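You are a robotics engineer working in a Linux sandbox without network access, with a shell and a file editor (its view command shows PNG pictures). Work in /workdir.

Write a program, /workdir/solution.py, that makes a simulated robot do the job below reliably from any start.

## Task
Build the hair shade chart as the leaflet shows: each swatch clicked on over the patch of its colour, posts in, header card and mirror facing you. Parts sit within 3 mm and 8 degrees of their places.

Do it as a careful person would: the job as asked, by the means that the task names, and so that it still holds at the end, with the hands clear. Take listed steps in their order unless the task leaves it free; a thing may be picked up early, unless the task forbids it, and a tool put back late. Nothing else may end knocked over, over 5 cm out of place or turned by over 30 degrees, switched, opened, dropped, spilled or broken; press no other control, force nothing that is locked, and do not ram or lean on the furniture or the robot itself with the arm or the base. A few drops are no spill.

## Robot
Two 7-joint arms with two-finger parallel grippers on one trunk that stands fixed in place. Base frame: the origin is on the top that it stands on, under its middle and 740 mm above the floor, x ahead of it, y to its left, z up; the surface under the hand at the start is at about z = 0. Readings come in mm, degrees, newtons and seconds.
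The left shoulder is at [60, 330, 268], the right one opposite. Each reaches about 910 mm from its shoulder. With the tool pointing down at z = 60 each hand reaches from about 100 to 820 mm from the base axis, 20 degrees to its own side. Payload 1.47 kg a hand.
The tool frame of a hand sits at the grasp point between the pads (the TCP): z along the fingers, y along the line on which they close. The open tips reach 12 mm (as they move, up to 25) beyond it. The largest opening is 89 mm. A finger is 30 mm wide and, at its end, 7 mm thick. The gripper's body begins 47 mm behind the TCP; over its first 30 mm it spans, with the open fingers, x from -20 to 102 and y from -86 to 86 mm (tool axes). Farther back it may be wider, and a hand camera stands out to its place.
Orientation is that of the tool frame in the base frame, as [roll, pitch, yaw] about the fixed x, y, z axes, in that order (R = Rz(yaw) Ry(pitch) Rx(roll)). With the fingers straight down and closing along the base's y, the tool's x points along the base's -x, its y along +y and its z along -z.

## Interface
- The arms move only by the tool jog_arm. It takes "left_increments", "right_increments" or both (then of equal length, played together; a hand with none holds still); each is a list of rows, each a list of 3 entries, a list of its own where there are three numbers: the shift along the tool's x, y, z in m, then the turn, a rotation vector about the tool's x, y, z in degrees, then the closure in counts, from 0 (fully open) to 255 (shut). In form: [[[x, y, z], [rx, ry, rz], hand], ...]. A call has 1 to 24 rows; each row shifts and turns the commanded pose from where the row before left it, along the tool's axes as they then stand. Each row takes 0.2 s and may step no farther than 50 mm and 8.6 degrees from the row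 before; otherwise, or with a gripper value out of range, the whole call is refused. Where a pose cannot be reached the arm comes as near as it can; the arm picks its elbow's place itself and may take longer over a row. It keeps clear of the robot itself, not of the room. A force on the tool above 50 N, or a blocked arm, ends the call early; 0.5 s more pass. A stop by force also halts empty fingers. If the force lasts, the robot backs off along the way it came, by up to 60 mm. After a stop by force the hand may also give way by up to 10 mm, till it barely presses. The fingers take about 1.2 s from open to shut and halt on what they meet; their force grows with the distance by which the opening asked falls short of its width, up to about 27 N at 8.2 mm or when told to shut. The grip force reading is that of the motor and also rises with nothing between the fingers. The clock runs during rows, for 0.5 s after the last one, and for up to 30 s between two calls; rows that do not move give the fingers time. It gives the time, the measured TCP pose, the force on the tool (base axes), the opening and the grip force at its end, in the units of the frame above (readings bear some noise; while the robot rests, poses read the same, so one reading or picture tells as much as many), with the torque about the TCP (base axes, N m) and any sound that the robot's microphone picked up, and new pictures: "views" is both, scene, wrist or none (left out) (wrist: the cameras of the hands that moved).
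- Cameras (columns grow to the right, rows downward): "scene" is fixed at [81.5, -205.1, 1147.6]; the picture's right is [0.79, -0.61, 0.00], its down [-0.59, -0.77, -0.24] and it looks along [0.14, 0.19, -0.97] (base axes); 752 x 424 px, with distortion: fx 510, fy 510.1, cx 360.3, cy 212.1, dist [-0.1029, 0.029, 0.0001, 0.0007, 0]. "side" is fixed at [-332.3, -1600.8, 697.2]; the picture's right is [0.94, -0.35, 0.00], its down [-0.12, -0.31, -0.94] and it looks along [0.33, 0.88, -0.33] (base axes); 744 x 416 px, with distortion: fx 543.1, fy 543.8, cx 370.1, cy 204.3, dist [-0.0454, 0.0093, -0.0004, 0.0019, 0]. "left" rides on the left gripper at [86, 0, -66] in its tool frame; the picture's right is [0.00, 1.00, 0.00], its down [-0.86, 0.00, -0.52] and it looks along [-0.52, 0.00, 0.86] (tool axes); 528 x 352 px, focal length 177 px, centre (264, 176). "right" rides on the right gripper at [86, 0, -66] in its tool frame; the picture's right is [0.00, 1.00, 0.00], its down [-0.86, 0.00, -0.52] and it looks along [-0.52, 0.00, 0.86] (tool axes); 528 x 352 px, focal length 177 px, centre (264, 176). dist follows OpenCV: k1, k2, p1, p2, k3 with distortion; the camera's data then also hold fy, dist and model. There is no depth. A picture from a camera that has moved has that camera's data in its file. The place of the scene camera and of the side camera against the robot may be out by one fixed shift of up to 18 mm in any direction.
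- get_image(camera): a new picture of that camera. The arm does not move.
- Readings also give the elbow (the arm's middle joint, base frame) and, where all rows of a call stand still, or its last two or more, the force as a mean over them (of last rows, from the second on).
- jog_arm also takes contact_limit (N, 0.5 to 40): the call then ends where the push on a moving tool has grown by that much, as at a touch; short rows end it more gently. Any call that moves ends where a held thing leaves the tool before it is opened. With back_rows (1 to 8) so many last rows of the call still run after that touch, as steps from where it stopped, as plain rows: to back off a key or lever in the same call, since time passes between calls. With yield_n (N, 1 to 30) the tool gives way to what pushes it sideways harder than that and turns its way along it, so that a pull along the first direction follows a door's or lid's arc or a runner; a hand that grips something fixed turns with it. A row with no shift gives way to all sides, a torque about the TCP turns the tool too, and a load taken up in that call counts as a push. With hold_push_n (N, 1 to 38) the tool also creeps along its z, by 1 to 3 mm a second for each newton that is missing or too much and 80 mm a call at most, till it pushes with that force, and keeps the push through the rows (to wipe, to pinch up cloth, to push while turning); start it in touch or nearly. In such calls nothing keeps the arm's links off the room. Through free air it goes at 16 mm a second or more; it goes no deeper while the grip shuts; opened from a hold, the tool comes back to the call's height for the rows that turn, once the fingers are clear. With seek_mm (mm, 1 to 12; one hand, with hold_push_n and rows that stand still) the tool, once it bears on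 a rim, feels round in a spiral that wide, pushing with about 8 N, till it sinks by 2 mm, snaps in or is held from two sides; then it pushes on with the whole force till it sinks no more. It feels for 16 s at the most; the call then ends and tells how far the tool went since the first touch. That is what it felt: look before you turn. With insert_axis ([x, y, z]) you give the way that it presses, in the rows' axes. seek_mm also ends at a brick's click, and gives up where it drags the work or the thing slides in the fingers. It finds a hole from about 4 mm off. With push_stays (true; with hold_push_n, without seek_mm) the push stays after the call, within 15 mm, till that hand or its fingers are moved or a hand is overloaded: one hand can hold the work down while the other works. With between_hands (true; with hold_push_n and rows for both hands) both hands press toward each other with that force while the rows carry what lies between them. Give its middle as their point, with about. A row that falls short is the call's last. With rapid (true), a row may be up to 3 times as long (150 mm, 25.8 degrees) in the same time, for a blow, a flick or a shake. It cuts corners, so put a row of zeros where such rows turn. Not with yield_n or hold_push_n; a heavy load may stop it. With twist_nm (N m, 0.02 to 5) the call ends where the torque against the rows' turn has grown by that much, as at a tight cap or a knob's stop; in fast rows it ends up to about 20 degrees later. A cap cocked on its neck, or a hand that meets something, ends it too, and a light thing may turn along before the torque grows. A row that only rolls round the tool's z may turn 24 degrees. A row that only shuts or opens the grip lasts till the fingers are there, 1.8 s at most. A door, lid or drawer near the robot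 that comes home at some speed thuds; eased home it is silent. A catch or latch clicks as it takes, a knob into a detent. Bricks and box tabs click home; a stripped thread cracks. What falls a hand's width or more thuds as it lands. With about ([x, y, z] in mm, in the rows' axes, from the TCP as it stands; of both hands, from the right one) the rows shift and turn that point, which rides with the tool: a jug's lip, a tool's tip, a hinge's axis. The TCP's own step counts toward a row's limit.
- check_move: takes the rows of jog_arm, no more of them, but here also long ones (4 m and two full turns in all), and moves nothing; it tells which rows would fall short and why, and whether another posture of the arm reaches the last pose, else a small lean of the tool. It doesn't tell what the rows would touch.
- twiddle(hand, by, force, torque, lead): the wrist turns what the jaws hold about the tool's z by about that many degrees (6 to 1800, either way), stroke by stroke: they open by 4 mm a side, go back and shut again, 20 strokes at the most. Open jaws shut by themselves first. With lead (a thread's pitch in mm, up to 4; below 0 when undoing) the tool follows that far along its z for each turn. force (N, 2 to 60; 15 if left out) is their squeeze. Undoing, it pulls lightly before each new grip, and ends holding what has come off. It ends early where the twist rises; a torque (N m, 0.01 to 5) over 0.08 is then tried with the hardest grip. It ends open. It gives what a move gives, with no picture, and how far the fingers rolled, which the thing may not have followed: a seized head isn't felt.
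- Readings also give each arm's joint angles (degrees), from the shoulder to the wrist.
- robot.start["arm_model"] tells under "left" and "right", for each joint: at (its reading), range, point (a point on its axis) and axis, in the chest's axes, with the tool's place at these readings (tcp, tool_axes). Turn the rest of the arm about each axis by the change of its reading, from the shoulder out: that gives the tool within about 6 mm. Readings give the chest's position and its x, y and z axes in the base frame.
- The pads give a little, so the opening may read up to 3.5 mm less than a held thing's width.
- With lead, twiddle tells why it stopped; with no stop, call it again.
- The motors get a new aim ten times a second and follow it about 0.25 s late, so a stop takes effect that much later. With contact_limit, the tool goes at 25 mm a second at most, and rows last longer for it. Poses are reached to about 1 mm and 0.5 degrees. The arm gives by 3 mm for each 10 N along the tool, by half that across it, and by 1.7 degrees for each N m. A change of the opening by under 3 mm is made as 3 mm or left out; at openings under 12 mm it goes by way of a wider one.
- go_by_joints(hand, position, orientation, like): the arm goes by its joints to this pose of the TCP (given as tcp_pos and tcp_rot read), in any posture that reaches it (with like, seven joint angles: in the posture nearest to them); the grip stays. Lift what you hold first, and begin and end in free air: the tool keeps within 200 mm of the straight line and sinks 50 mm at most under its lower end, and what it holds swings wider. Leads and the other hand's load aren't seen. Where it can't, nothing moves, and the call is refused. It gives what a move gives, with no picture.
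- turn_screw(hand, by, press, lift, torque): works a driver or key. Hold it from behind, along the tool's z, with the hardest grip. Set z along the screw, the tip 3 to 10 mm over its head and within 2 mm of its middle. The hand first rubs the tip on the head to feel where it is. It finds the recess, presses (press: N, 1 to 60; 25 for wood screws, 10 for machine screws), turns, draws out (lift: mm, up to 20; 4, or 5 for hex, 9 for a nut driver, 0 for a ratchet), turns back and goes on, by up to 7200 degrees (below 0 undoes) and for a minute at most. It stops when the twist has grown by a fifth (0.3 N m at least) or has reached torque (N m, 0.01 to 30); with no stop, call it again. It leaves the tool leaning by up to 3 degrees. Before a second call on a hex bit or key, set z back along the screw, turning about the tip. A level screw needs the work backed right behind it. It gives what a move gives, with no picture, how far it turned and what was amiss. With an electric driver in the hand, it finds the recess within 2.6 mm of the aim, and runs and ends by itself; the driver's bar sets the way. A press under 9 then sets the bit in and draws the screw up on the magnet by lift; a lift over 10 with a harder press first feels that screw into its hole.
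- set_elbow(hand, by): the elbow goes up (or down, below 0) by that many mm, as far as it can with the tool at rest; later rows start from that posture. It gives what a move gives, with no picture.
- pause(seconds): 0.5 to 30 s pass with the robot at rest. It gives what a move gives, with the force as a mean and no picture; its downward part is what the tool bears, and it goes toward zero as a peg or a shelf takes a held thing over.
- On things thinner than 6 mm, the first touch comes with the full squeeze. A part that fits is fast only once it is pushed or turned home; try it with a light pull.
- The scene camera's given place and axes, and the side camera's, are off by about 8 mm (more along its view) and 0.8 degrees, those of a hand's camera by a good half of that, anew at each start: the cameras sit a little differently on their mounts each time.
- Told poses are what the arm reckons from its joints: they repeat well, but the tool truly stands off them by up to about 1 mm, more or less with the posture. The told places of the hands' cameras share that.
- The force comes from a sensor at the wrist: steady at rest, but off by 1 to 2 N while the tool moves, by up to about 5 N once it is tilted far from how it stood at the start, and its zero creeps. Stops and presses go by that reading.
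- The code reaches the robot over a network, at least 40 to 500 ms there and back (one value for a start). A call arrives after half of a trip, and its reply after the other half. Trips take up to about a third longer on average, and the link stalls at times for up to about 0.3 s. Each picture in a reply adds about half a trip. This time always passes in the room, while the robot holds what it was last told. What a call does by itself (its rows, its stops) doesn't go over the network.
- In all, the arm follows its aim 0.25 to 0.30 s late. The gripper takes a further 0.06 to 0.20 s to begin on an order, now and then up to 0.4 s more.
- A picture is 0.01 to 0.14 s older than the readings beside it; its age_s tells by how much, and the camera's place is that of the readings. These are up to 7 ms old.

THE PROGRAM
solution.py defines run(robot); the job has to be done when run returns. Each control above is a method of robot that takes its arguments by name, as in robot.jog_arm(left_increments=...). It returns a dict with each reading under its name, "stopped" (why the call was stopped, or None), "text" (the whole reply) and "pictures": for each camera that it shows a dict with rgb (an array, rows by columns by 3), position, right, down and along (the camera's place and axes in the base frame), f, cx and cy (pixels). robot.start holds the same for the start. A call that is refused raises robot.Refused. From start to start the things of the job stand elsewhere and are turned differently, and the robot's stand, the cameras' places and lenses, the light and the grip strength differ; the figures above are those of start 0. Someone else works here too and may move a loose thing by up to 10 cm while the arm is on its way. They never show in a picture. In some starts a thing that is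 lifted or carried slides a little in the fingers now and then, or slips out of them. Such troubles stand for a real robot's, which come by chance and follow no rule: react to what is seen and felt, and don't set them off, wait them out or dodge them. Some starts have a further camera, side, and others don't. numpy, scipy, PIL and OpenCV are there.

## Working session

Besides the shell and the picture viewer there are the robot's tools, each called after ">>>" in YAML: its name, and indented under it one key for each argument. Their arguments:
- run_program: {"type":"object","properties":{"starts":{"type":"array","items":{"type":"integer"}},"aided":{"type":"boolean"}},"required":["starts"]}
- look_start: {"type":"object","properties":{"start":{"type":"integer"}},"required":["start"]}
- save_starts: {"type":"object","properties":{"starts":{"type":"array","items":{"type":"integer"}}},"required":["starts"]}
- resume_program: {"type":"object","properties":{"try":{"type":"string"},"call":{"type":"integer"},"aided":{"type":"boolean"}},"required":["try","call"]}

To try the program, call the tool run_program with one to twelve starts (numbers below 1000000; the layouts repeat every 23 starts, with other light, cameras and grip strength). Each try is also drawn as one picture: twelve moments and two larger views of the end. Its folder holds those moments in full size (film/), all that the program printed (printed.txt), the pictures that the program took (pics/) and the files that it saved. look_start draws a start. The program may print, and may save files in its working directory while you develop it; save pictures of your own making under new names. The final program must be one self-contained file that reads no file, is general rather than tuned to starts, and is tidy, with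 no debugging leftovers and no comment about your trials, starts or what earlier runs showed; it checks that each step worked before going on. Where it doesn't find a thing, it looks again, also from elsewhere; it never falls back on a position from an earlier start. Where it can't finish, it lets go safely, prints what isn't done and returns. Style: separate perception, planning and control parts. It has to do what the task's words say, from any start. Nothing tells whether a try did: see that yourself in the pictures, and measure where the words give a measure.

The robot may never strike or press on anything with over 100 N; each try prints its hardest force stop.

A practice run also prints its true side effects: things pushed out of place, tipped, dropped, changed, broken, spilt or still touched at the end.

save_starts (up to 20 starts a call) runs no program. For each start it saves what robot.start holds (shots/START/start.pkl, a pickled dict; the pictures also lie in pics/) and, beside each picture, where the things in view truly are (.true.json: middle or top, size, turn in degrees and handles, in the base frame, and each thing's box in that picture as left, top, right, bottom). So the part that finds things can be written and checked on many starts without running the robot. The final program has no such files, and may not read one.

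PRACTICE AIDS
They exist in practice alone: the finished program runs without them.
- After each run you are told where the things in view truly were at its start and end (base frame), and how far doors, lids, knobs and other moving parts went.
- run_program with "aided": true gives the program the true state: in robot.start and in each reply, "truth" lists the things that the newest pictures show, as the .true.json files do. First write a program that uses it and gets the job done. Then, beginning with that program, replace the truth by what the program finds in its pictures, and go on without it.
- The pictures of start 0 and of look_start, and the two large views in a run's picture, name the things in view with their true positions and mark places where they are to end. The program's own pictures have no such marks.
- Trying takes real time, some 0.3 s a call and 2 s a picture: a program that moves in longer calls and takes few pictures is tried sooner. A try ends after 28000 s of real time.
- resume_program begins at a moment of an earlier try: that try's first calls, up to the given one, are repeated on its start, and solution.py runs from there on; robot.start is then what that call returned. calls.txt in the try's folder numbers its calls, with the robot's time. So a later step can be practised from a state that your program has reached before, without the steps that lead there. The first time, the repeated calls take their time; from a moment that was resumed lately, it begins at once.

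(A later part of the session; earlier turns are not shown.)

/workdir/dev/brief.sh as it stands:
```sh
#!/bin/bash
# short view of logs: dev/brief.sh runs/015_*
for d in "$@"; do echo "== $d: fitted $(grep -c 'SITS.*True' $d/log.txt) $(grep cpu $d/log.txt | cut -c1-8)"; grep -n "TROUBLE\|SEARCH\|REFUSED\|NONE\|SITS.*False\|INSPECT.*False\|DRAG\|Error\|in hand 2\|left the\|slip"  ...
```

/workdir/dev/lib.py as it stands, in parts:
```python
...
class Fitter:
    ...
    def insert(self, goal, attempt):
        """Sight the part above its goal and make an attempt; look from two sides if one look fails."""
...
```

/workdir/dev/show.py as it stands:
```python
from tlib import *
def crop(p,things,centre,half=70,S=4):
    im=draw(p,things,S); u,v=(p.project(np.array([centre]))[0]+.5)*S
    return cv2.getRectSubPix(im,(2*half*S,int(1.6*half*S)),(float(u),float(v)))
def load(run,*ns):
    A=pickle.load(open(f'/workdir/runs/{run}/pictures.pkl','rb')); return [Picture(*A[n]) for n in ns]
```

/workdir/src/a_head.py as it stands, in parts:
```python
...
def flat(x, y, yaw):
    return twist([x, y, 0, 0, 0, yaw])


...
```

```bash
cd /workdir; dev/brief.sh runs/017_*; grep -n "PLAN header" -A48 runs/017_start1/log.txt | cut -c1-200
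```

```text
== runs/017_start1: fitted 11 cpu 31.5
116:   in hand 2 [ 0.7 -0.5 -0.1  0.1  2.6 -1.3] 0.81 
153:TROUBLE there is no clear way for the left arm
154:SEARCH ['swatch for patch 5']
160:REFUSED it found no way there; nothing moved [  89.6 -152.9  210.2] (array([108.6, -40.2,   0.3,  90.2,   1. ,  99.9,  -0.7]), array([ 95.8,   5.1,   0. , 115.5, -24.
162:REFUSED it found no way there; nothing moved [  89.6 -152.9  210.2] (array([ 99.4, -17.5,   2.3, 102.8, -10.9,  82. , -37.5]), array([ 95.8,   5.1,   0. , 115.5, -24.
164:REFUSED it found no way there; nothing moved [  89.6 -152.9  210.2] (array([ 97.3,  -6.1,   1.3, 109.1, -17.4,  73.1, -55.3]), array([ 95.8,   5.1,   0. , 115.5, -24.
166:TROUBLE the left arm was stopped on its way
168:REFUSED it found no way there; nothing moved [  97.1 -124.8  210.2] (array([ 94.8,   2.7,   1.4, 114.4, -22.8,  65.6, -69.3]), array([  92.8,   -7.8,    0. ,  132.5, 
209:TROUBLE the fingers did not close on the swatch for patch 6
210:TROUBLE the swatch for patch 6 slipped out
211:TROUBLE the swatch for patch 6 slipped out
214:SEARCH ['swatch for patch 6']
341:   in hand 2 [-0.1  0.1 -0.7  0.  -0.3  0. ] 0.97 
349:   in hand 2 [-0.4  0.1 -1.3 -0.1  0.3  0. ] 0.97 
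352:TROUBLE the post did not go into its place
360:SEARCH ['post']
411:   in hand 2 [ 0.2  0.2  0.7 -0.3  0.4 -0.2] 0.71 
417:   in hand 2 [-0.3  0.1  0.1 -0.4  0.1 -0.1] 0.79 
487:INSPECT header card False
490:SEARCH ['header card']
== runs/017_start17: fitted 11 cpu 68.4
17:REFUSED it found no way there; nothing moved [131.2 300.  336.2] (array([17.7,  4.1,  3.2, 97.9, -5.4, 65.7, 22.7]), array([ 88.7,  37.3,   0. ,  47.9, -13.1,  94.5,  
19:REFUSED it found no way there; nothing moved [131.2 300.  336.2] (array([52.1, 20.5,  3. , 73.1, -9.8, 79.9, 55.2]), array([ 88.7,  37.3,   0. ,  47.9, -13.1,  94.5,  
21:REFUSED it found no way there; nothing moved [131.2 300.  336.2] (array([ 69.7,  28.9,   2.7,  60.4, -12.1,  87.4,  71.9]), array([ 88.7,  37.3,   0. ,  47.9, -13.1,  
23:TROUBLE the right arm was stopped on its way
42:REFUSED it found no way there; nothing moved [ 118.8 -150.   336.2] (array([  7. ,  -2.2,  -3.1, 105.5,  -1. ,  63.6,   4.4]), array([  76.8,    2.9,    0. ,   96. ,  
44:REFUSED it found no way there; nothing moved [ 118.8 -150.   336.2] (array([ 25.2,   0.4,  15.2, 100.7,   5.7,  74. , -50.1]), array([  76.8,    2.9,    0. ,   96. ,  
46:REFUSED it found no way there; nothing moved [ 118.8 -150.   336.2] (array([ 34.1,   1.7,  24.8,  98.5,   8.6,  78.9, -77.1]), array([  76.8,    2.9,    0. ,   96. ,  
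49:TROUBLE the left arm was stopped on its way
50:REFUSED it found no way there; nothing moved [ 401.1 -526.2  395.4] (array([-30.9, -39.9,   0.4,  90. ,   0.4,  99.9,  -0.4]), array([-30., -15.,   0., 105.,   0.,  90
51:REFUSED it found no way there; nothing moved [ 358.4 -502.   523.3] (array([-30.9, -39.9,   0.4,  90. ,   0.4,  99.9,  -0.4]), array([-30.4, -27.4,   0.2,  97.5,   0.2
52:REFUSED it found no way there; nothing moved [ 323.7 -481.6  580.2] (array([-30.9, -39.9,   0.4,  90. ,   0.4,  99.9,  -0.4]), array([-30.7, -33.7,   0.3,  93.8,   0.3
54:REFUSED it found no way there; nothing moved [ 358.4 -502.   523.3] (array([-28.4, -33.9,  -0.7,  94.1,  -0.6,  97. ,   0.7]), array([-30.4, -27.4,   0.2,  97.5,   0.2
56:REFUSED it found no way there; nothing moved [ 401.1 -526.2  395.4] (array([-24.2, -27.4,  -3.4,  97.3,  -2.2,  95.1,   2.1]), array([-30., -15.,   0., 105.,   0.,  90
57:REFUSED it found no way there; nothing moved [ 385.5 -515.2  461.5] (array([-24.2, -27.4,  -3.4,  97.3,  -2.2,  95.1,   2.1]), array([-27.1, -21.2,  -1.7, 101.2,  -1.1
59:REFUSED it found no way there; nothing moved [ 401.1 -526.2  395.4] (array([-23.9, -21.2,  -3.9, 101. ,  -2.1,  92.6,   2.1]), array([-30., -15.,   0., 105.,   0.,  90
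91:REFUSED it found no way there; nothing moved [  49.6 -192.7  147.4] (array([ 66. , -44.8,   1.9, 124.8,   1.4, 100.3,  63.6]), array([ 91.2,  15. ,   0. , 111.9,  -0. 
93:REFUSED it found no way there; nothing moved [  49.6 -192.7  147.4] (array([ 76.8, -14.9,   2.4, 118.3,   1.3,  76.7,  97.3]), array([ 91.2,  15. ,   0. , 111.9,  -0. 
95:REFUSED it found no way there; nothing moved [  49.6 -192.7  147.4] (array([ 77.4,   0.3,   7.8, 114.6,   0.6,  65.6, 114.6]), array([ 91.2,  15. ,   0. , 111.9,  -0. 
97:TROUBLE the left arm was stopped on its way
98:SEARCH ['swatch for patch 1']
100:REFUSED it found no way there; nothing moved [ 310.  -285.5  630.1] (array([-28.1, -15. ,  -1.5, 105. ,  -0.3,  90.1,   0.3]), array([ 10., -40.,   0.,  90.,   0., 10
101:REFUSED it found no way there; nothing moved [ 398.7 -389.7  523.4] (array([-28.1, -15. ,  -1.5, 105. ,  -0.3,  90.1,   0.3]), array([ -9.1, -27.5,  -0.8,  97.5,  -0.
102:REFUSED it found no way there; nothing moved [ 411.7 -457.3  461.1] (array([-28.1, -15. ,  -1.5, 105. ,  -0.3,  90.1,   0.3]), array([-18.6, -21.2,  -1.1, 101.2,  -0.
104:TROUBLE the right arm was stopped on its way
108:REFUSED it found no way there; nothing moved [ 401.1 -526.2  395.4] (array([ 30.9, -39.9,   0. ,  89.9,  -0.7, 100.1,   0.7]), array([-30., -15.,   0., 105.,   0.,  9
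109:REFUSED it found no way there; nothing moved [ 404.2 -328.3  523.5] (array([ 30.9, -39.9,   0. ,  89.9,  -0.7, 100.1,   0.7]), array([  0.4, -27.4,   0. ,  97.5,  -0.
111:REFUSED it found no way there; nothing moved [ 404.2 -328.3  523.5] (array([ 15.2, -33.5,   0.2,  93.6,  -0.3,  97.5,   0.2]), array([  0.4, -27.4,   0. ,  97.5,  -0.
113:REFUSED it found no way there; nothing moved [ 401.1 -526.2  395.4] (array([  9.4, -27.8,  -5.2,  97.6,  -3.7,  94.9,   3.5]), array([-30., -15.,   0., 105.,   0.,  9
114:REFUSED it found no way there; nothing moved [ 422.5 -422.8  461.8] (array([  9.4, -27.8,  -5.2,  97.6,  -3.7,  94.9,   3.5]), array([-10.3, -21.4,  -2.6, 101.3,  -1.
116:REFUSED it found no way there; nothing moved [ 401.1 -526.2  395.4] (array([ 10.3, -22.7, -17. , 101.2,  -8.2,  93.1,   7.9]), array([-30., -15.,   0., 105.,   0.,  9
119:REFUSED it found no way there; nothing moved [ 401.1 -526.2  395.4] (array([ 10.4, -18.5, -32.1, 104.8,  -9.9,  90.8,   9.6]), array([-30., -15.,   0., 105.,   0.,  9
120:REFUSED it found no way there; nothing moved [ 399.  -524.3  402.1] (array([ 10.4, -18.5, -32.1, 104.8,  -9.9,  90.8,   9.6]), array([ -9.8, -16.8, -16.1, 104.9,  -5.
121:REFUSED it found no way there; nothing moved [ 399.8 -524.8  400.8] (array([ 10.4, -18.5, -32.1, 104.8,  -9.9,  90.8,   9.6]), array([  0.3, -17.6, -24.1, 104.8,  -7.
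123:REFUSED it found no way there; nothing moved [ 399.  -524.3  402.1] (array([ 10.3, -19.1, -31.7, 104.6, -10.1,  91.2,   9.8]), array([ -9.8, -16.8, -16.1, 104.9,  -5.
125:REFUSED it found no way there; nothing moved [ 401.1 -526.2  395.4] (array([ 10.2, -19.5, -31.3, 104.7, -10.4,  91.3,  10. ]), array([-30., -15.,   0., 105.,   0.,  9
126:REFUSED it found no way there; nothing moved [ 397.5 -522.8  405.6] (array([ 10.2, -19.5, -31.3, 104.7, -10.4,  91.3,  10. ]), array([ -9.9, -17.2, -15.7, 104.8,  -5.
128:REFUSED it found no way there; nothing moved [ 401.1 -526.2  395.4] (array([ 10.2, -20.2, -30.7, 104.8, -10.9,  91.3,  10.6]), array([-30., -15.,   0., 105.,   0.,  9
131:TROUBLE there is no clear way for the left arm
132:REFUSED it found no way there; nothing moved [ 401.1 -526.2  395.4] (array([ 10. , -18.5, -31.9, 105. ,  -9.6,  90.7,   9.4]), array([-30., -15.,   0., 105.,   0.,  9
133:REFUSED it found no way there; nothing moved [ 398.9 -524.2  401.5] (array([ 10. , -18.5, -31.9, 105. ,  -9.6,  90.7,   9.4]), array([-10. , -16.8, -15.9, 105. ,  -4.
134:REFUSED it found no way there; nothing moved [ 399.6 -524.5  400. ] (array([ 10. , -18.5, -31.9, 105. ,  -9.6,  90.7,   9.4]), array([  0. , -17.6, -23.9, 105. ,  -7.
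136:REFUSED it found no way there; nothing moved [ 398.9 -524.2  401.5] (array([ 10. , -19.1, -31.3, 104.9, -10.1,  90.8,   9.9]), array([-10. , -16.8, -15.9, 105. ,  -4.
138:REFUSED it found no way there; nothing moved [ 401.1 -526.2  395.4] (array([  9.9, -19.2, -31.2, 104.7, -10.1,  91.2,   9.9]), array([-30., -15.,   0., 105.,   0.,  9
139:REFUSED it found no way there; nothing moved [ 398.  -522.9  404.8] (array([  9.9, -19.2, -31.2, 104.7, -10.1,  91.2,   9.9]), array([-10.1, -17.1, -15.6, 104.8,  -5.
141:REFUSED it found no way there; nothing moved [ 401.1 -526.2  395.4] (array([  9.8, -19.9, -30.5, 104.9, -10.7,  91.1,  10.5]), array([-30., -15.,   0., 105.,   0.,  9
144:REFUSED it found no way there; nothing moved [ 401.1 -526.2  395.4] (array([  9.7, -18.4, -31.7, 104.9,  -9.5,  90.7,   9.3]), array([-30., -15.,   0., 105.,   0.,  9
145:REFUSED it found no way there; nothing moved [ 399.1 -524.4  401.7] (array([  9.7, -18.4, -31.7, 104.9,  -9.5,  90.7,   9.3]), array([-10.2, -16.7, -15.8, 105. ,  -4.
146:REFUSED it found no way there; nothing moved [ 399.8 -524.8  400.2] (array([  9.7, -18.4, -31.7, 104.9,  -9.5,  90.7,   9.3]), array([ -0.2, -17.5, -23.8, 104.9,  -7.
148:REFUSED it found no way there; nothing moved [ 399.1 -524.4  401.7] (array([  9.7, -19. , -31. , 104.7, -10. ,  90.9,   9.8]), array([-10.2, -16.7, -15.8, 105. ,  -4.
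150:REFUSED it found no way there; nothing moved [ 401.1 -526.2  395.4] (array([  9.6, -19.2, -30.8, 104.8, -10. ,  91.1,   9.9]), array([-30., -15.,   0., 105.,   0.,  9
151:REFUSED it found no way there; nothing moved [ 398.4 -522.4  404.6] (array([  9.6, -19.2, -30.8, 104.8, -10. ,  91.1,   9.9]), array([-10.2, -17.1, -15.4, 104.9,  -5.
153:REFUSED it found no way there; nothing moved [ 401.1 -526.2  395.4] (array([  9.6, -19.4, -30.2, 104.5, -10.5,  91.5,  10.4]), array([-30., -15.,   0., 105.,   0.,  9
156:TROUBLE there is no clear way for the left arm
157:REFUSED it found no way there; nothing moved [ 447.7 -397.8  395.4] (array([  9.4, -18.2, -31.5, 104.8,  -9.3,  90.7,   9.1]), array([-10., -15.,   0., 105.,   0.,  9
158:REFUSED it found no way there; nothing moved [ 428.1 -462.5  401.4] (array([  9.4, -18.2, -31.5, 104.8,  -9.3,  90.7,   9.1]), array([ -0.3, -16.6, -15.8, 104.9,  -4.
159:REFUSED it found no way there; nothing moved [ 416.  -494.3  400. ] (array([  9.4, -18.2, -31.5, 104.8,  -9.3,  90.7,   9.1]), array([  4.6, -17.4, -23.6, 104.8,  -7.
161:REFUSED it found no way there; nothing moved [ 428.1 -462.5  401.4] (array([ 11.3, -18.1, -28.6, 104.7,  -9. ,  90.8,   8.8]), array([ -0.3, -16.6, -15.8, 104.9,  -4.
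163:REFUSED it found no way there; nothing moved [ 447.7 -397.8  395.4] (array([ 13.2, -17.7, -26.1, 104.5,  -8.1,  90.9,   8.1]), array([-10., -15.,   0., 105.,   0.,  9
164:REFUSED it found no way there; nothing moved [ 438.3 -429.1  402.4] (array([ 13.2, -17.7, -26.1, 104.5,  -8.1,  90.9,   8.1]), array([  1.6, -16.4, -13.1, 104.8,  -4.
166:REFUSED it found no way there; nothing moved [ 447.7 -397.8  395.4] (array([ 15.2, -17.2, -23.5, 104.4,  -7.4,  90.9,   7.6]), array([-10., -15.,   0., 105.,   0.,  9
168:REFUSED it found no way there; nothing moved [ 447.7 -397.8  395.4] (array([ 16.9, -16.2, -21.7, 104.9,  -6. ,  90.1,   6.1]), array([-10., -15.,   0., 105.,   0.,  9
169:REFUSED it found no way there; nothing moved [ 447.6 -396.7  397.5] (array([ 16.9, -16.2, -21.7, 104.9,  -6. ,  90.1,   6.1]), array([  3.4, -15.6, -10.8, 105. ,  -3.
171:REFUSED it found no way there; nothing moved [ 447.6 -396.7  397.5] (array([ 10.1, -15.8, -16.1, 104.9,  -4.4,  90.1,   4.7]), array([  3.4, -15.6, -10.8, 105. ,  -3.
173:REFUSED it found no way there; nothing moved [ 447.7 -397.8  395.4] (array([ 10.1, -15.9, -16.1, 104.8,  -4.4,  90.4,   4.7]), array([-10., -15.,   0., 105.,   0.,  9
174:REFUSED it found no way there; nothing moved [ 447.  -396.3  397.7] (array([ 10.1, -15.9, -16.1, 104.8,  -4.4,  90.4,   4.7]), array([  0. , -15.4,  -8.1, 104.9,  -2.
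176:REFUSED it found no way there; nothing moved [ 447.7 -397.8  395.4] (array([ 10.1, -15.9, -16.1, 104.8,  -4.4,  90.3,   4.7]), array([-10., -15.,   0., 105.,   0.,  9
178:TROUBLE there is no clear way for the left arm
179:REFUSED it found no way there; nothing moved [ 401.1 -526.2  395.4] (array([ 10. , -15.9, -16.3, 105.2,  -4.5,  89.9,   4.4]), array([-30., -15.,   0., 105.,   0.,  9
180:REFUSED it found no way there; nothing moved [ 429.6 -463.7  396.6] (array([ 10. , -15.9, -16.3, 105.2,  -4.5,  89.9,   4.4]), array([-10. , -15.4,  -8.2, 105.1,  -2.
181:REFUSED it found no way there; nothing moved [ 440.1 -431.   396.1] (array([ 10. , -15.9, -16.3, 105.2,  -4.5,  89.9,   4.4]), array([  0. , -15.7, -12.2, 105.2,  -3.
183:REFUSED it found no way there; nothing moved [ 429.6 -463.7  396.6] (array([  7.7, -16.1, -18.5, 104.9,  -5. ,  90.1,   5. ]), array([-10. , -15.4,  -8.2, 105.1,  -2.
185:REFUSED it found no way there; nothing moved [ 401.1 -526.2  395.4] (array([  9.7, -16.9, -24.1, 105. ,  -6.7,  90.3,   6.4]), array([-30., -15.,   0., 105.,   0.,  9
186:REFUSED it found no way there; nothing moved [ 415.7 -494.9  398.8] (array([  9.7, -16.9, -24.1, 105. ,  -6.7,  90.3,   6.4]), array([-10.2, -15.9, -12.1, 105. ,  -3.
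188:REFUSED it found no way there; nothing moved [ 401.1 -526.2  395.4] (array([ 10.1, -17.8, -28.2, 104.6,  -8.2,  90.9,   7.8]), array([-30., -15.,   0., 105.,   0.,  9
191:REFUSED it found no way there; nothing moved [ 401.1 -526.2  395.4] (array([  7.6, -18.1, -30.2, 105.1,  -8.9,  90.5,   8.4]), array([-30., -15.,   0., 105.,   0.,  9
192:REFUSED it found no way there; nothing moved [ 399.1 -524.8  400.6] (array([  7.6, -18.1, -30.2, 105.1,  -8.9,  90.5,   8.4]), array([-11.2, -16.6, -15.1, 105. ,  -4.
193:REFUSED it found no way there; nothing moved [ 399.6 -525.2  399.1] (array([  7.6, -18.1, -30.2, 105.1,  -8.9,  90.5,   8.4]), array([ -1.8, -17.3, -22.6, 105.1,  -6.
195:REFUSED it found no way there; nothing moved [ 399.1 -524.8  400.6] (array([ 10. , -19.2, -31.4, 105. , -10.2,  90.8,   9.6]), array([-11.2, -16.6, -15.1, 105. ,  -4.
197:REFUSED it found no way there; nothing moved [ 401.1 -526.2  395.4] (array([ 10. , -19.4, -31.2, 105.1, -10.2,  90.9,   9.8]), array([-30., -15.,   0., 105.,   0.,  9
198:REFUSED it found no way there; nothing moved [ 398.  -522.7  404.2] (array([ 10. , -19.4, -31.2, 105.1, -10.2,  90.9,   9.8]), array([-10. , -17.2, -15.6, 105. ,  -5.
200:REFUSED it found no way there; nothing moved [ 401.1 -526.2  395.4] (array([ 10. , -19.5, -30.6, 104.5, -10.6,  91.5,  10.2]), array([-30., -15.,   0., 105.,   0.,  9
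203:TROUBLE there is no clear way for the left arm
205:REFUSED it found no way there; nothing moved [ 280.  -456.4  630.1] (array([  9.7, -18.5, -31.8, 105. ,  -9.5,  90.7,   9. ]), array([-30., -40.,   0.,  90.,   0., 10
206:REFUSED it found no way there; nothing moved [ 346.8 -518.6  523.2] (array([  9.7, -18.5, -31.8, 105. ,  -9.5,  90.7,   9. ]), array([-10.2, -29.2, -15.9,  97.5,  -4.
207:REFUSED it found no way there; nothing moved [ 378.  -527.7  459.5] (array([  9.7, -18.5, -31.8, 105. ,  -9.5,  90.7,   9. ]), array([ -0.2, -23.9, -23.9, 101.2,  -7.
209:REFUSED it found no way there; nothing moved [ 346.8 -518.6  523.2] (array([ 10.9, -26. , -30.6, 100.9, -11.5,  94. ,  11. ]), array([-10.2, -29.2, -15.9,  97.5,  -4.
< truncated lines 109-388 >
...2:REFUSED it found no way there; nothing moved [  71.3 -108.2  210.2] (array([ 85.2,  12. ,   7.1, 109.6, -10.6,  82.1, -18.4]), array([ 93.7,  10.7,   0. , 105.4,  -9.
123:REFUSED it found no way there; nothing moved [ 78.5 -98.7 193.1] (array([ 85.2,  12. ,   7.1, 109.6, -10.6,  82.1, -18.4]), array([ 89.4,  11.4,   3.5, 107.5, -10.1, 
125:TROUBLE the left arm was stopped on its way
126:REFUSED it found no way there; nothing moved [ 309.8 -285.8  630. ] (array([  0.7, -40.3,  -2.7,  90.1,  -6. , 100.2,   5.4]), array([ 10., -40.,   0.,  90.,   0., 10
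127:REFUSED it found no way there; nothing moved [ 313.  -329.7  630. ] (array([  0.7, -40.3,  -2.7,  90.1,  -6. , 100.2,   5.4]), array([  5.3, -40.1,  -1.4,  90. ,  -3.
128:REFUSED it found no way there; nothing moved [ 312.2 -351.7  630. ] (array([  0.7, -40.3,  -2.7,  90.1,  -6. , 100.2,   5.4]), array([  3. , -40.2,  -2. ,  90.1,  -4.
130:REFUSED it found no way there; nothing moved [ 313.  -329.7  630. ] (array([  0.3, -40.3,  -1.2,  90.2,  -3.2, 100. ,   2.8]), array([  5.3, -40.1,  -1.4,  90. ,  -3.
132:REFUSED it found no way there; nothing moved [ 309.8 -285.8  630. ] (array([  0.2, -40.2,   0.2,  90.2,  -0.4,  99.9,   0.3]), array([ 10., -40.,   0.,  90.,   0., 10
133:REFUSED it found no way there; nothing moved [ 312.3 -307.4  629.9] (array([  0.2, -40.2,   0.2,  90.2,  -0.4,  99.9,   0.3]), array([  5.1, -40.1,   0.1,  90.1,  -0.
135:REFUSED it found no way there; nothing moved [ 309.8 -285.8  630. ] (array([ -0.2, -40.3,   1.6,  90.2,   2.7,  99.9,  -2.5]), array([ 10., -40.,   0.,  90.,   0., 10
137:REFUSED it found no way there; nothing moved [ 309.8 -285.8  630. ] (array([ -0.4, -40.2,   2.6,  90. ,   5.9, 100.3,  -5.2]), array([ 10., -40.,   0.,  90.,   0., 10
138:REFUSED it found no way there; nothing moved [ 309.2 -285.9  630. ] (array([ -0.4, -40.2,   2.6,  90. ,   5.9, 100.3,  -5.2]), array([  4.8, -40.1,   1.3,  90. ,   3.
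139:REFUSED it found no way there; nothing moved [ 309.3 -285.9  629.9] (array([ -0.4, -40.2,   2.6,  90. ,   5.9, 100.3,  -5.2]), array([  2.2, -40.2,   2. ,  90. ,   4.
141:REFUSED it found no way there; nothing moved [ 309.2 -285.9  630. ] (array([ -0.4, -40.2,   2.6,  90. ,   5.9, 100.3,  -5.2]), array([  4.8, -40.1,   1.3,  90. ,   3.
143:REFUSED it found no way there; nothing moved [ 309.8 -285.8  630. ] (array([ -0.4, -40.2,   2.6,  90. ,   5.9, 100.3,  -5.2]), array([ 10., -40.,   0.,  90.,   0., 10
144:REFUSED it found no way there; nothing moved [ 309.2 -285.9  630. ] (array([ -0.4, -40.2,   2.6,  90. ,   5.9, 100.3,  -5.2]), array([  4.8, -40.1,   1.3,  90. ,   3.
146:REFUSED it found no way there; nothing moved [ 309.8 -285.8  630. ] (array([ -0.4, -40.2,   2.6,  90. ,   5.9, 100.3,  -5.2]), array([ 10., -40.,   0.,  90.,   0., 10
148:TROUBLE there is no clear way for the left arm
149:REFUSED it found no way there; nothing moved [ 309.8 -285.8  630. ] (array([ -0.4, -40.2,   2.6,  90. ,   5.9, 100.3,  -5.2]), array([ 10., -40.,   0.,  90.,   0., 10
150:REFUSED it found no way there; nothing moved [ 309.2 -285.9  630. ] (array([ -0.4, -40.2,   2.6,  90. ,   5.9, 100.3,  -5.2]), array([  4.8, -40.1,   1.3,  90. ,   3.
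151:REFUSED it found no way there; nothing moved [ 309.3 -285.9  629.9] (array([ -0.4, -40.2,   2.6,  90. ,   5.9, 100.3,  -5.2]), array([  2.2, -40.2,   2. ,  90. ,   4.
153:REFUSED it found no way there; nothing moved [ 309.2 -285.9  630. ] (array([ -0.4, -40.2,   2.6,  90. ,   5.9, 100.3,  -5.2]), array([  4.8, -40.1,   1.3,  90. ,   3.
155:REFUSED it found no way there; nothing moved [ 309.8 -285.8  630. ] (array([ -0.4, -40.2,   2.6,  90. ,   5.9, 100.3,  -5.2]), array([ 10., -40.,   0.,  90.,   0., 10
156:REFUSED it found no way there; nothing moved [ 309.2 -285.9  630. ] (array([ -0.4, -40.2,   2.6,  90. ,   5.9, 100.3,  -5.2]), array([  4.8, -40.1,   1.3,  90. ,   3.
158:REFUSED it found no way there; nothing moved [ 309.8 -285.8  630. ] (array([ -0.4, -40.2,   2.6,  90. ,   5.9, 100.3,  -5.2]), array([ 10., -40.,   0.,  90.,   0., 10
160:REFUSED it found no way there; nothing moved [ 309.8 -285.8  630. ] (array([ -0.4, -40. ,   2.6,  89.7,   5.9, 100.5,  -5.2]), array([ 10., -40.,   0.,  90.,   0., 10
161:REFUSED it found no way there; nothing moved [ 309.2 -285.9  630.2] (array([ -0.4, -40. ,   2.6,  89.7,   5.9, 100.5,  -5.2]), array([  4.8, -40. ,   1.3,  89.8,   3.
162:REFUSED it found no way there; nothing moved [ 309.4 -285.9  630.3] (array([ -0.4, -40. ,   2.6,  89.7,   5.9, 100.5,  -5.2]), array([  2.2, -40. ,   2. ,  89.8,   4.
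164:REFUSED it found no way there; nothing moved [ 309.2 -285.9  630.2] (array([ -0.4, -40.1,   2.6,  89.7,   5.9, 100.5,  -5.2]), array([  4.8, -40. ,   1.3,  89.8,   3.
166:REFUSED it found no way there; nothing moved [ 309.8 -285.8  630. ] (array([ -0.4, -40.2,   2.6,  89.7,   5.9, 100.6,  -5.3]), array([ 10., -40.,   0.,  90.,   0., 10
167:REFUSED it found no way there; nothing moved [ 308.5 -286.   630.5] (array([ -0.4, -40.2,   2.6,  89.7,   5.9, 100.6,  -5.3]), array([  4.8, -40.1,   1.3,  89.8,   3.
169:REFUSED it found no way there; nothing moved [ 309.8 -285.8  630. ] (array([ -0.4, -40.2,   2.6,  89.7,   5.9, 100.6,  -5.3]), array([ 10., -40.,   0.,  90.,   0., 10
171:TROUBLE there is no clear way for the left arm
172:REFUSED it found no way there; nothing moved [ 279.6 -203.   630. ] (array([ -0.4, -40. ,   2.6,  89.7,   5.9, 100.5,  -5.2]), array([ 30., -40.,   0.,  90.,   0., 10
173:REFUSED it found no way there; nothing moved [ 297.8 -243.3  630.2] (array([ -0.4, -40. ,   2.6,  89.7,   5.9, 100.5,  -5.2]), array([ 14.8, -40. ,   1.3,  89.8,   3.
174:REFUSED it found no way there; nothing moved [ 304.6 -264.4  630.3] (array([ -0.4, -40. ,   2.6,  89.7,   5.9, 100.5,  -5.2]), array([  7.2, -40. ,   2. ,  89.8,   4.
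176:REFUSED it found no way there; nothing moved [ 297.8 -243.3  630.2] (array([ -0.6, -40.4,   4. ,  89.6,   8.7, 101. ,  -7.9]), array([ 14.8, -40. ,   1.3,  89.8,   3.
178:REFUSED it found no way there; nothing moved [ 279.6 -203.   630. ] (array([ -1. , -40.6,   5.4,  89.5,  11.6, 101.5, -10.4]), array([ 30., -40.,   0.,  90.,   0., 10
179:REFUSED it found no way there; nothing moved [ 287.4 -223.6  630.5] (array([ -1. , -40.6,   5.4,  89.5,  11.6, 101.5, -10.4]), array([ 14.5, -40.3,   2.7,  89.8,   5.
181:REFUSED it found no way there; nothing moved [ 279.6 -203.   630. ] (array([  1.1, -41. ,   6. ,  89.3,  13.1, 102.2, -12. ]), array([ 30., -40.,   0.,  90.,   0., 10
204:TROUBLE the left hand was stopped
205:TROUBLE the swatch for patch 1 slipped out
206:TROUBLE the swatch for patch 1 slipped out
209:SEARCH ['swatch for patch 1']
247:   in hand 2 [ 3.   0.2 -2.9 -0.  -4.1  0.1] 0.85 
354:TROUBLE the right hand was stopped
355:TROUBLE the swatch for patch 6 slipped out
356:TROUBLE the swatch for patch 6 slipped out
359:SEARCH ['swatch for patch 6']
369:REFUSED it found no way there; nothing moved [146.5 242.3 285. ] (array([ 29.8, -15. ,   0.3, 105.1,   0.2,  89.9,  -0.1]), array([81.5, 22.4,  0. , 77.9, -0.3, 81.6,
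371:REFUSED it found no way there; nothing moved [146.5 242.3 285. ] (array([42. ,  4.4, 14.9, 90.7, -1.3, 86.4, -3.2]), array([81.5, 22.4,  0. , 77.9, -0.3, 81.6, -8.4])
373:REFUSED it found no way there; nothing moved [146.5 242.3 285. ] (array([61.4, 13.2,  7.8, 84.6, -0.8, 83.7, -5.7]), array([81.5, 22.4,  0. , 77.9, -0.3, 81.6, -8.4])
375:TROUBLE the right arm was stopped on its way
381:PLAN swatch for patch 6 [ 93.2 223.9   0. ] h103.4 t0.0 right grip 59 DRAG cost 6.8 = g5.4 p0.0 q0.0 -> [ 36.6 167.3   0. ] h103.4 t0.0
394:SEARCH ['swatch for patch 6']
499:   in hand 2 [-0.3  0.2 -0.1 -0.3 -0.8  0.1] 0.92 
507:SITS post False
508:TROUBLE the post does not sit in its place
509:SEARCH ['post']
579:REFUSED it found no way there; nothing moved [ -26.7 -568.4  630. ] (array([-144.9,  -40.2,   -1.2,   90.2,   -2.8,   99.9,    2.7]), array([-110.,  -40.,    0.,   90
581:REFUSED it found no way there; nothing moved [ -26.7 -568.4  630. ] (array([-132.1,  -40. ,    0.8,   89.9,    1. ,  100.1,   -0.9]), array([-110.,  -40.,    0.,   90
583:REFUSED it found no way there; nothing moved [ -26.7 -568.4  630. ] (array([-123.5,  -40. ,    1.2,   89.9,    1.7,  100. ,   -1.4]), array([-110.,  -40.,    0.,   90
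585:REFUSED it found no way there; nothing moved [ -26.7 -568.4  630. ] (array([-118.6,  -40.1,    2.5,   90. ,    4.6,  100.1,   -4.3]), array([-110.,  -40.,    0.,   90
587:REFUSED it found no way there; nothing moved [ -26.7 -568.4  630. ] (array([-114.8,  -40.1,    1.5,   90.1,    2.5,  100. ,   -2.2]), array([-110.,  -40.,    0.,   90
588:REFUSED it found no way there; nothing moved [ -26.1 -568.5  629.9] (array([-114.8,  -40.1,    1.5,   90.1,    2.5,  100. ,   -2.2]), array([-112.4,  -40. ,    0.8,  
590:REFUSED it found no way there; nothing moved [ -26.7 -568.4  630. ] (array([-114.8,  -40.1,    1.5,   90. ,    2.5,  100. ,   -2.3]), array([-110.,  -40.,    0.,   90
597:TROUBLE the post is lost
== runs/017_start4: fitted 2 cpu 28.9
24:REFUSED it found no way there; nothing moved [ 118.8 -150.   336.2] (array([ -3. ,  -2.2,   6.4, 105.4,  -0.6,  63.9,   3.5]), array([  76.8,    2.9,    0. ,   96.1,  
26:REFUSED it found no way there; nothing moved [ 118.8 -150.   336.2] (array([ 16.2,   0.1,  23.8, 101. ,   6.2,  73.9, -50.8]), array([  76.8,    2.9,    0. ,   96.1,  
28:REFUSED it found no way there; nothing moved [ 118.8 -150.   336.2] (array([ 25.7,   1.9,  33.2,  98.4,   8.7,  79.1, -77.4]), array([  76.8,    2.9,    0. ,   96.1,  
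31:TROUBLE the left arm was stopped on its way
59:PLAN swatch for patch 1 [386.8 -64.6   0. ] h88.4 t0.0 right grip 28 DRAG cost 1.1 = g0.0 p0.0 q0.0 -> [ 407.9 -115.4    0. ] h88.4 t0.0
69:SEARCH ['swatch for patch 1']
86:TROUBLE the fingers did not close on the swatch for patch 1
87:TROUBLE the swatch for patch 1 slipped out
88:TROUBLE the swatch for patch 1 slipped out
91:SEARCH ['swatch for patch 1']
107:TROUBLE the right hand was stopped
108:TROUBLE the swatch for patch 1 slipped out
109:TROUBLE the swatch for patch 1 slipped out
112:SEARCH ['swatch for patch 1']
130:TROUBLE the left hand was stopped
131:TROUBLE the swatch for patch 1 slipped out
132:TROUBLE the swatch for patch 1 slipped out
134:SEARCH ['swatch for patch 1']
199:  #149 289s go l [374.9  80.9  98.6] F [ 0.   0.4 -0.2] T [-0.04, 0.01, 0.01] w 0.0   stopped (left hand): the held thing left the tool; the commanded pose  
200:TROUBLE the left arm was stopped on its way
201:TROUBLE the swatch for patch 3 slipped out
202:TROUBLE the swatch for patch 3 slipped out
205:SEARCH ['swatch for patch 3']
267:TROUBLE the swatch for patch 3 is lost
391:PLAN header card [464.6 310.3   4. ] h-89.9 t0.2 left grip 0  cost 1.0 = g0.0 p0.0 q0.0 -> [436.9  -9.9  30. ] h-90.0 t0.0
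392-  #279 568s go r [ 447.7 -398.5  395.8] F [ 0.8 -0.2 -0.5] T [0.03, 0.13, 0.01] w 24.0    
393-  #280 570s jo l [146.7  91.9 629.6] F [ 0.7  0.  -0.2] T [-0.02, 0.08, -0.05] w 32.3    
394-  #281 572s go l [396.8  87.3 411.6] F [ 0.6 -0.2  0. ] T [0.03, 0.09, 0.0] w 32.3    
395-  #282 574s go l [464.  310.8 147.1] F [0.2 0.1 0. ] T [-0.01, 0.02, 0.0] w 32.3    
396-  #283 picture 70 left [461.8 400.9 216.2]
397-     fit [-0.   0.   0.  -0.1 -0.   0. ] 1.0
398-  #284 575s jo l [464.  310.6 146.9] F [0.1 0.1 0.2] T [-0.01, 0.01, 0.01] w 32.3    
399-  #285 578s jo l [463.8 310.7  84.9] F [ 0.2 -0.4  0.2] T [0.05, 0.02, 0.01] w 32.3 {'contact_limit': 5.0}   
400-  #286 580s jo l [464.6 310.   85.2] F [ 0.2 -0.5  0.1] T [0.07, 0.03, 0.01] w 4.8    
401-  #287 582s jo l [463.7 309.9 189.3] F [ 0.1 -0.2 -0.4] T [0.02, 0.01, -0.01] w 4.8    
402-  #288 584s go l [435.9 -11.2 216.4] F [ 0.  -0.2 -0.1] T [0.02, 0.02, 0.01] w 4.8    
403-  #289 586s jo r [ 447.8 -398.4  395.5] F [ 0.8 -0.2 -0.5] T [0.03, 0.12, 0.01] w 89.0    
404-  #290 589s go r [ 254.6 -205.2  401.2] F [ 0.6 -0.1 -0.5] T [0.02, 0.1, 0.01] w 89.0    
405-  #291 591s go r [309.3 -10.8 309.3] F [ 1.8 -0.9 -1.6] T [0.11, 0.02, 0.13] w 89.0    
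406-  #292 592s jo l [437.3  -6.6 208. ] F [0.5 0.1 0. ] T [-0.02, 0.07, -0.01] w 4.8    
407-  #293 picture 71 left [435.9  88.7 271.3]
408-  #294 picture 72 right [199.3 -12.9 293.2]
409-   board offset [ 0.5 -0.  -0.2  0.1 -0.   0. ]
410-   board offset [-0.3  0.4  0.1  0.  -0.   0. ]
411-   in hand 2 [ 0.2  0.2  0.7 -0.3  0.4 -0.2] 0.71 
412-  #295 594s jo l [436.8  -5.8 203.4] F [ 0.1 -0.1 -0.4] T [0.02, 0.01, 0.01] w 4.8    
413-  #296 picture 73 left [435.5  89.3 266.4]
414-  #297 picture 74 right [199.3 -13.  293.2]
415-   board offset [ 0.4  0.3 -0.2  0.1  0.   0. ]
416-   board offset [-0.4  0.4  0.1  0.   0.  -0. ]
417-   in hand 2 [-0.3  0.1  0.1 -0.4  0.1 -0.1] 0.79 
418-  #298 596s jo l [436.7  -5.3 194.7] F [ 0.3 -0.5  0. ] T [0.08, 0.03, 0.0] w 4.8 {'contact_limit': 3}   
419-  #299 597s jo l [436.7  -5.8 189.1] F [ 0.3 -0.1  0.1] T [0.03, 0.04, 0.0] w 4.8 {'contact_limit': 3}   
420-  #300 598s jo l [436.9  -0.6 188.8] F [ 0.2 -0.1 -0.3] T [0.0, 0.02, 0.0] w 4.8 {'contact_limit': 3}   
421-  #301 600s jo l [437.   -4.4 184. ] F [ 0.4 -0.1 -0.2] T [0.02, 0.04, 0.0] w 4.8 {'contact_limit': 3}   
422-  #302 601s jo l [437.2  -6.1 181.6] F [ 0.2  0.1 -0.2] T [-0.02, 0.0, 0.01] w 4.8 {'contact_limit': 3}   
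423-  #303 602s jo l [436.9  -9.2 179.5] F [ 0.4  0.  -0.4] T [0.01, 0.04, 0.01] w 4.8 {'contact_limit': 3}   
424-  #304 603s jo l [437.3  -9.2 172.5] F [ 0.4  0.  -0.2] T [0.01, 0.03, 0.0] w 4.8 {'contact_limit': 3}   
425-  #305 607s jo l [437.   -9.6 122. ] F [ 1.5 -0.4  0.9] T [0.07, -0.04, -0.01] w 4.8 {'contact_limit': 8}  row 15: the force on the tool changed by as much as was asked; the com 
426-  #306 608s jo l [436.9  -9.5 122.1] F [ 1.1 -0.4  0.8] T [0.04, -0.06, -0.02] w 4.8 {'contact_limit': 2}  row 3: the force on the tool changed by as much as was asked; the comm 
427-  #307 610s jo l [436.1  -8.9 121.7] F [ 0.1 -0.2  0.2] T [0.03, 0.01, 0.02] w 16.0    
428-  #308 611s jo l [436.4  -8.6 181.4] F [-0.1  0.  -0.2] T [0.0, -0.01, 0.01] w 16.0    
429-  #309 picture 75 left [435.4  82.  251. ]
430-   board offset [ 0.6  0.3 -0.2  0.   0.  -0. ]
431-PLAN mirror [ 274.4 -229.     0. ] h-145.0 t0.0 left grip 8  cost 1.5 = g0.0 p0.0 q0.0 -> [ 309.9 -123.3    6. ] h-90.0 t0.0
432-  #310 613s go r [ 208.  -153.1  401.6] F [ 0.7 -0.4 -0.4] T [0.06, 0.11, 0.0] w 89.0    
433-  #311 615s go r [ 280.5 -203.2  630.7] F [ 0.5  0.2 -0.5] T [-0.01, 0.05, 0.02] w 89.0    
434-  #312 617s jo l [436.7  -8.9 181.7] F [ 0.2 -0.2  0.3] T [0.03, 0.03, 0.01] w 73.6    
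435-  #313 620s go l [ 279.4 -237.3  143.6] F [ 0.  -0.1  0.1] T [0.02, -0.01, 0.01] w 73.6    
436-  #314 picture 76 left [ 332.2 -309.7  212.4]
437-     fit [-0.5 -0.8  0.   0.   0.  -0.4] 0.9
438-  #315 622s jo l [ 280.  -236.1  143.5] F [ 0.1 -0.2  0. ] T [0.03, 0.02, 0.01] w 73.6    
439-  #316 625s jo l [ 279.8 -236.    78.1] F [ 0.4 -0.1  0.1] T [0.03, 0.07, 0.01] w 73.6 {'contact_limit': 5.0}   
```

View /workdir/runs/017_start1/film.png

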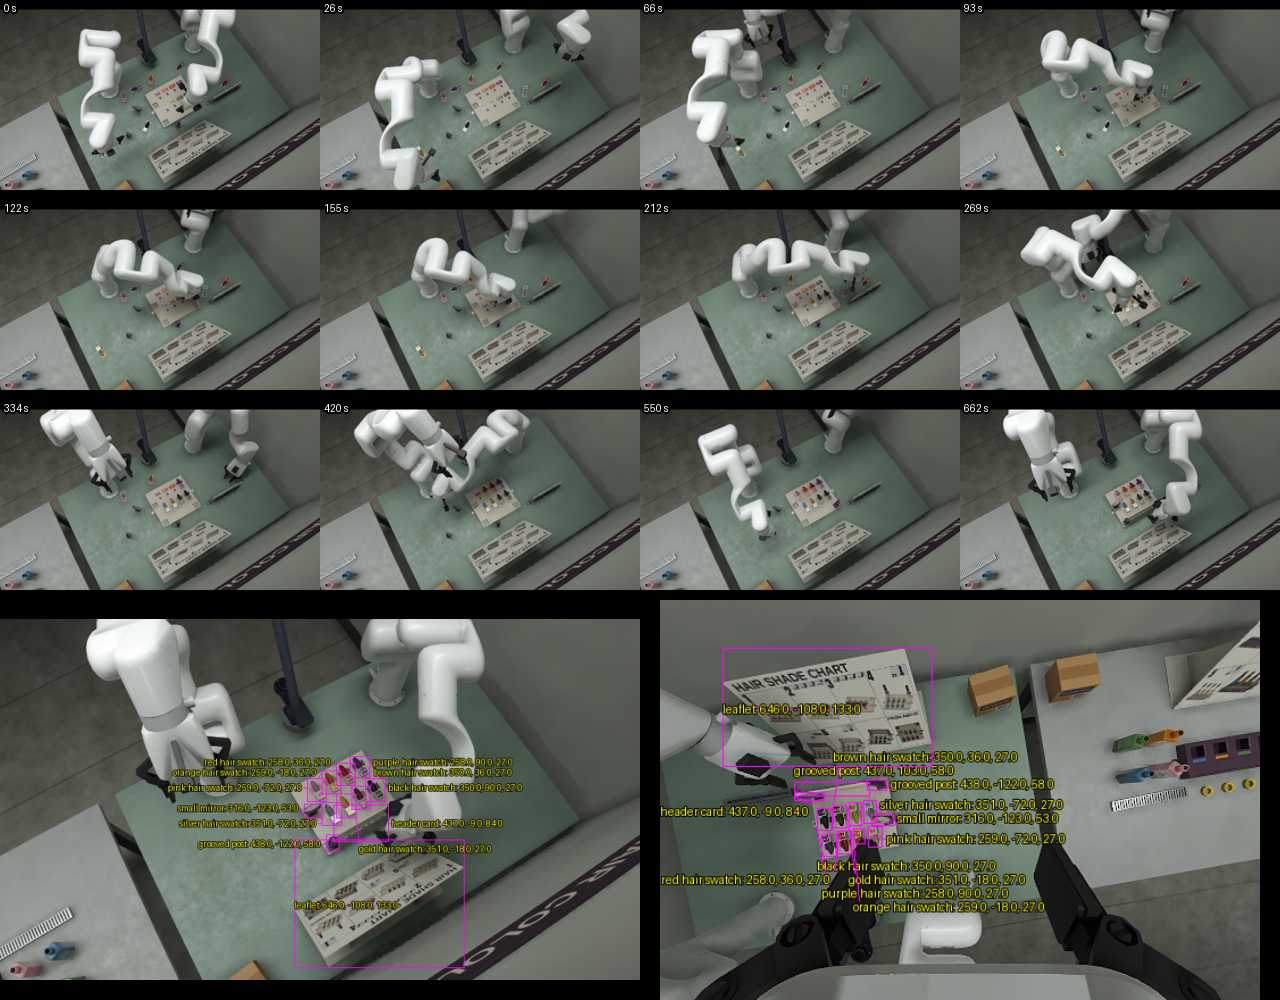

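```bash
cd /workdir; sed -i 's/| grep -v "run_path\\|raise "/| grep -v "run_path\\|raise \\|REFUSED\\|slipped out"/; s/fitted \$(grep/refused $(grep -c REFUSED $d\/log.txt) fitted $(grep/' dev/brief.sh; cat dev/brief.sh; sed -n 455,500p runs/017_start1/log.txt | cut -c1-140; python - <<'EOF'
import sys; sys.path.insert(0,'dev')
from show import *
b=flat(336.5,-10,-90)
ps=load('017_start1',79,80,81,82,83,84)
ims=[crop(p,[],(437,-10,70),half=105,S=3) for p in ps]
cv2.imwrite('v/a.png',np.vstack([np.hstack(ims[:3]),np.hstack(ims[3:])]))
EOF
```

```text
#!/bin/bash
# short view of logs: dev/brief.sh runs/015_*
for d in "$@"; do echo "== $d: refused $(grep -c REFUSED $d/log.txt) fitted $(grep -c 'SITS.*True' $d/log.txt) $(grep cpu $d/log.txt | cut -c1-8)"; grep -n "TROUBLE\|SEARCH\|REFUSED\|NONE\|SITS.*False\|INSPECT.*False\|DRAG\|Error\|in hand 2\|left the\|slip" $d/log.txt | grep -v "run_path\|raise \|REFUSED\|slipped out" | cut -c1-${W:-170}; done
  #327 642s go l [388.4 -12.5 251. ] F [-0.3  0.1  0.3] T [-0.01, -0.06, 0.02] w 89.0    
  #328 picture 79 left [497.6 -10.9 281.9]
  #329 644s go r [ 310.7 -374.   629.8] F [ 1.6 -1.  -1.5] T [0.11, 0.11, 0.06] w 89.0    
  #330 647s go l [286.8 -71.1 251.2] F [ 0.2 -0.1  0.3] T [0.01, 0.04, 0.02] w 89.0    
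  #331 picture 80 left [ 233.6 -166.1  282.6]
  #332 648s go r [ 310.7 -373.6  629.8] F [ 1.7 -1.  -1.4] T [0.11, 0.14, 0.06] w 89.0    
  #333 652s go l [286.8  46.4 251. ] F [0.5 0.3 0. ] T [-0.04, 0.09, -0.01] w 89.0    
  #334 picture 81 left [230.9 140.9 282. ]
   board offset [ 0.4  0.8 -0.1  0.  -0.  -0. ]
   board offset [ 0.3  0.4 -0.2  0.  -0.   0. ]
   board offset [ 0.6  0.  -0.1  0.   0.   0. ]
     fit [ 0.1 -0.2 -0.9 -0.6  0.2  0.6] 0.77
INSPECT swatch for patch 1 True
     fit [-0.3 -0.2 -0.7 -0.7  0.6 -0.4] 0.8
INSPECT swatch for patch 2 True
     fit [-0.  -0.4 -1.  -1.  -0.1 -0.4] 0.8
INSPECT swatch for patch 3 True
     fit [ 0.7 -0.3 -1.7 -0.2 -0.6  1.4] 0.76
INSPECT swatch for patch 4 True
     fit [ 0.1 -0.1 -0.8 -0.1  0.5 -0.6] 0.76
INSPECT swatch for patch 5 True
     fit [ 0.1 -0.3 -0.  -0.3  0.   0. ] 0.82
INSPECT swatch for patch 6 True
     fit [ 0.1  0.3  0.3  0.1  0.1 -0.4] 0.91
INSPECT swatch for patch 7 True
     fit [-0.2  0.2 -0.5 -0.5 -0.4  0.6] 0.8
INSPECT swatch for patch 8 True
     fit [ 0.   0.8 -1.9 -0.2  0.2  0.2] 0.7
INSPECT post True
     fit [-0.1  0.7 -1.1 -0.2 -0.3  0.4] 0.68
INSPECT post True
     fit [-0.  -2.6 -1.  -2.8  0.  -0.2] 0.47
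INSPECT header card False
     fit [ 1.   1.6 -0.9  0.9 -0.9  0.2] 0.64
INSPECT mirror True
SEARCH ['header card']
  #335 654s go l [388.1  17.9 209.9] F [0.5 0.2 0.1] T [-0.02, 0.07, -0.01] w 89.0    
  #336 picture 82 left [292.4  71.6 240.9]
  #337 658s go l [437.2   5.4 217. ] F [-0.1  0.   0.2] T [0.0, -0.02, 0.01] w 89.0    
  #338 picture 83 left [438.5 -86.6 283.4]
  #339 661s go l [485.6  18.3 210.2] F [-0.1 -0.3  0.2] T [0.05, -0.02, 0.01] w 89.0    
  #340 picture 84 left [578.7  74.6 241.4]
Traceback (most recent call last):
  File "solution.py", line 1780, in run
    _run(robot)
    ~~~~^^^^^^^
```

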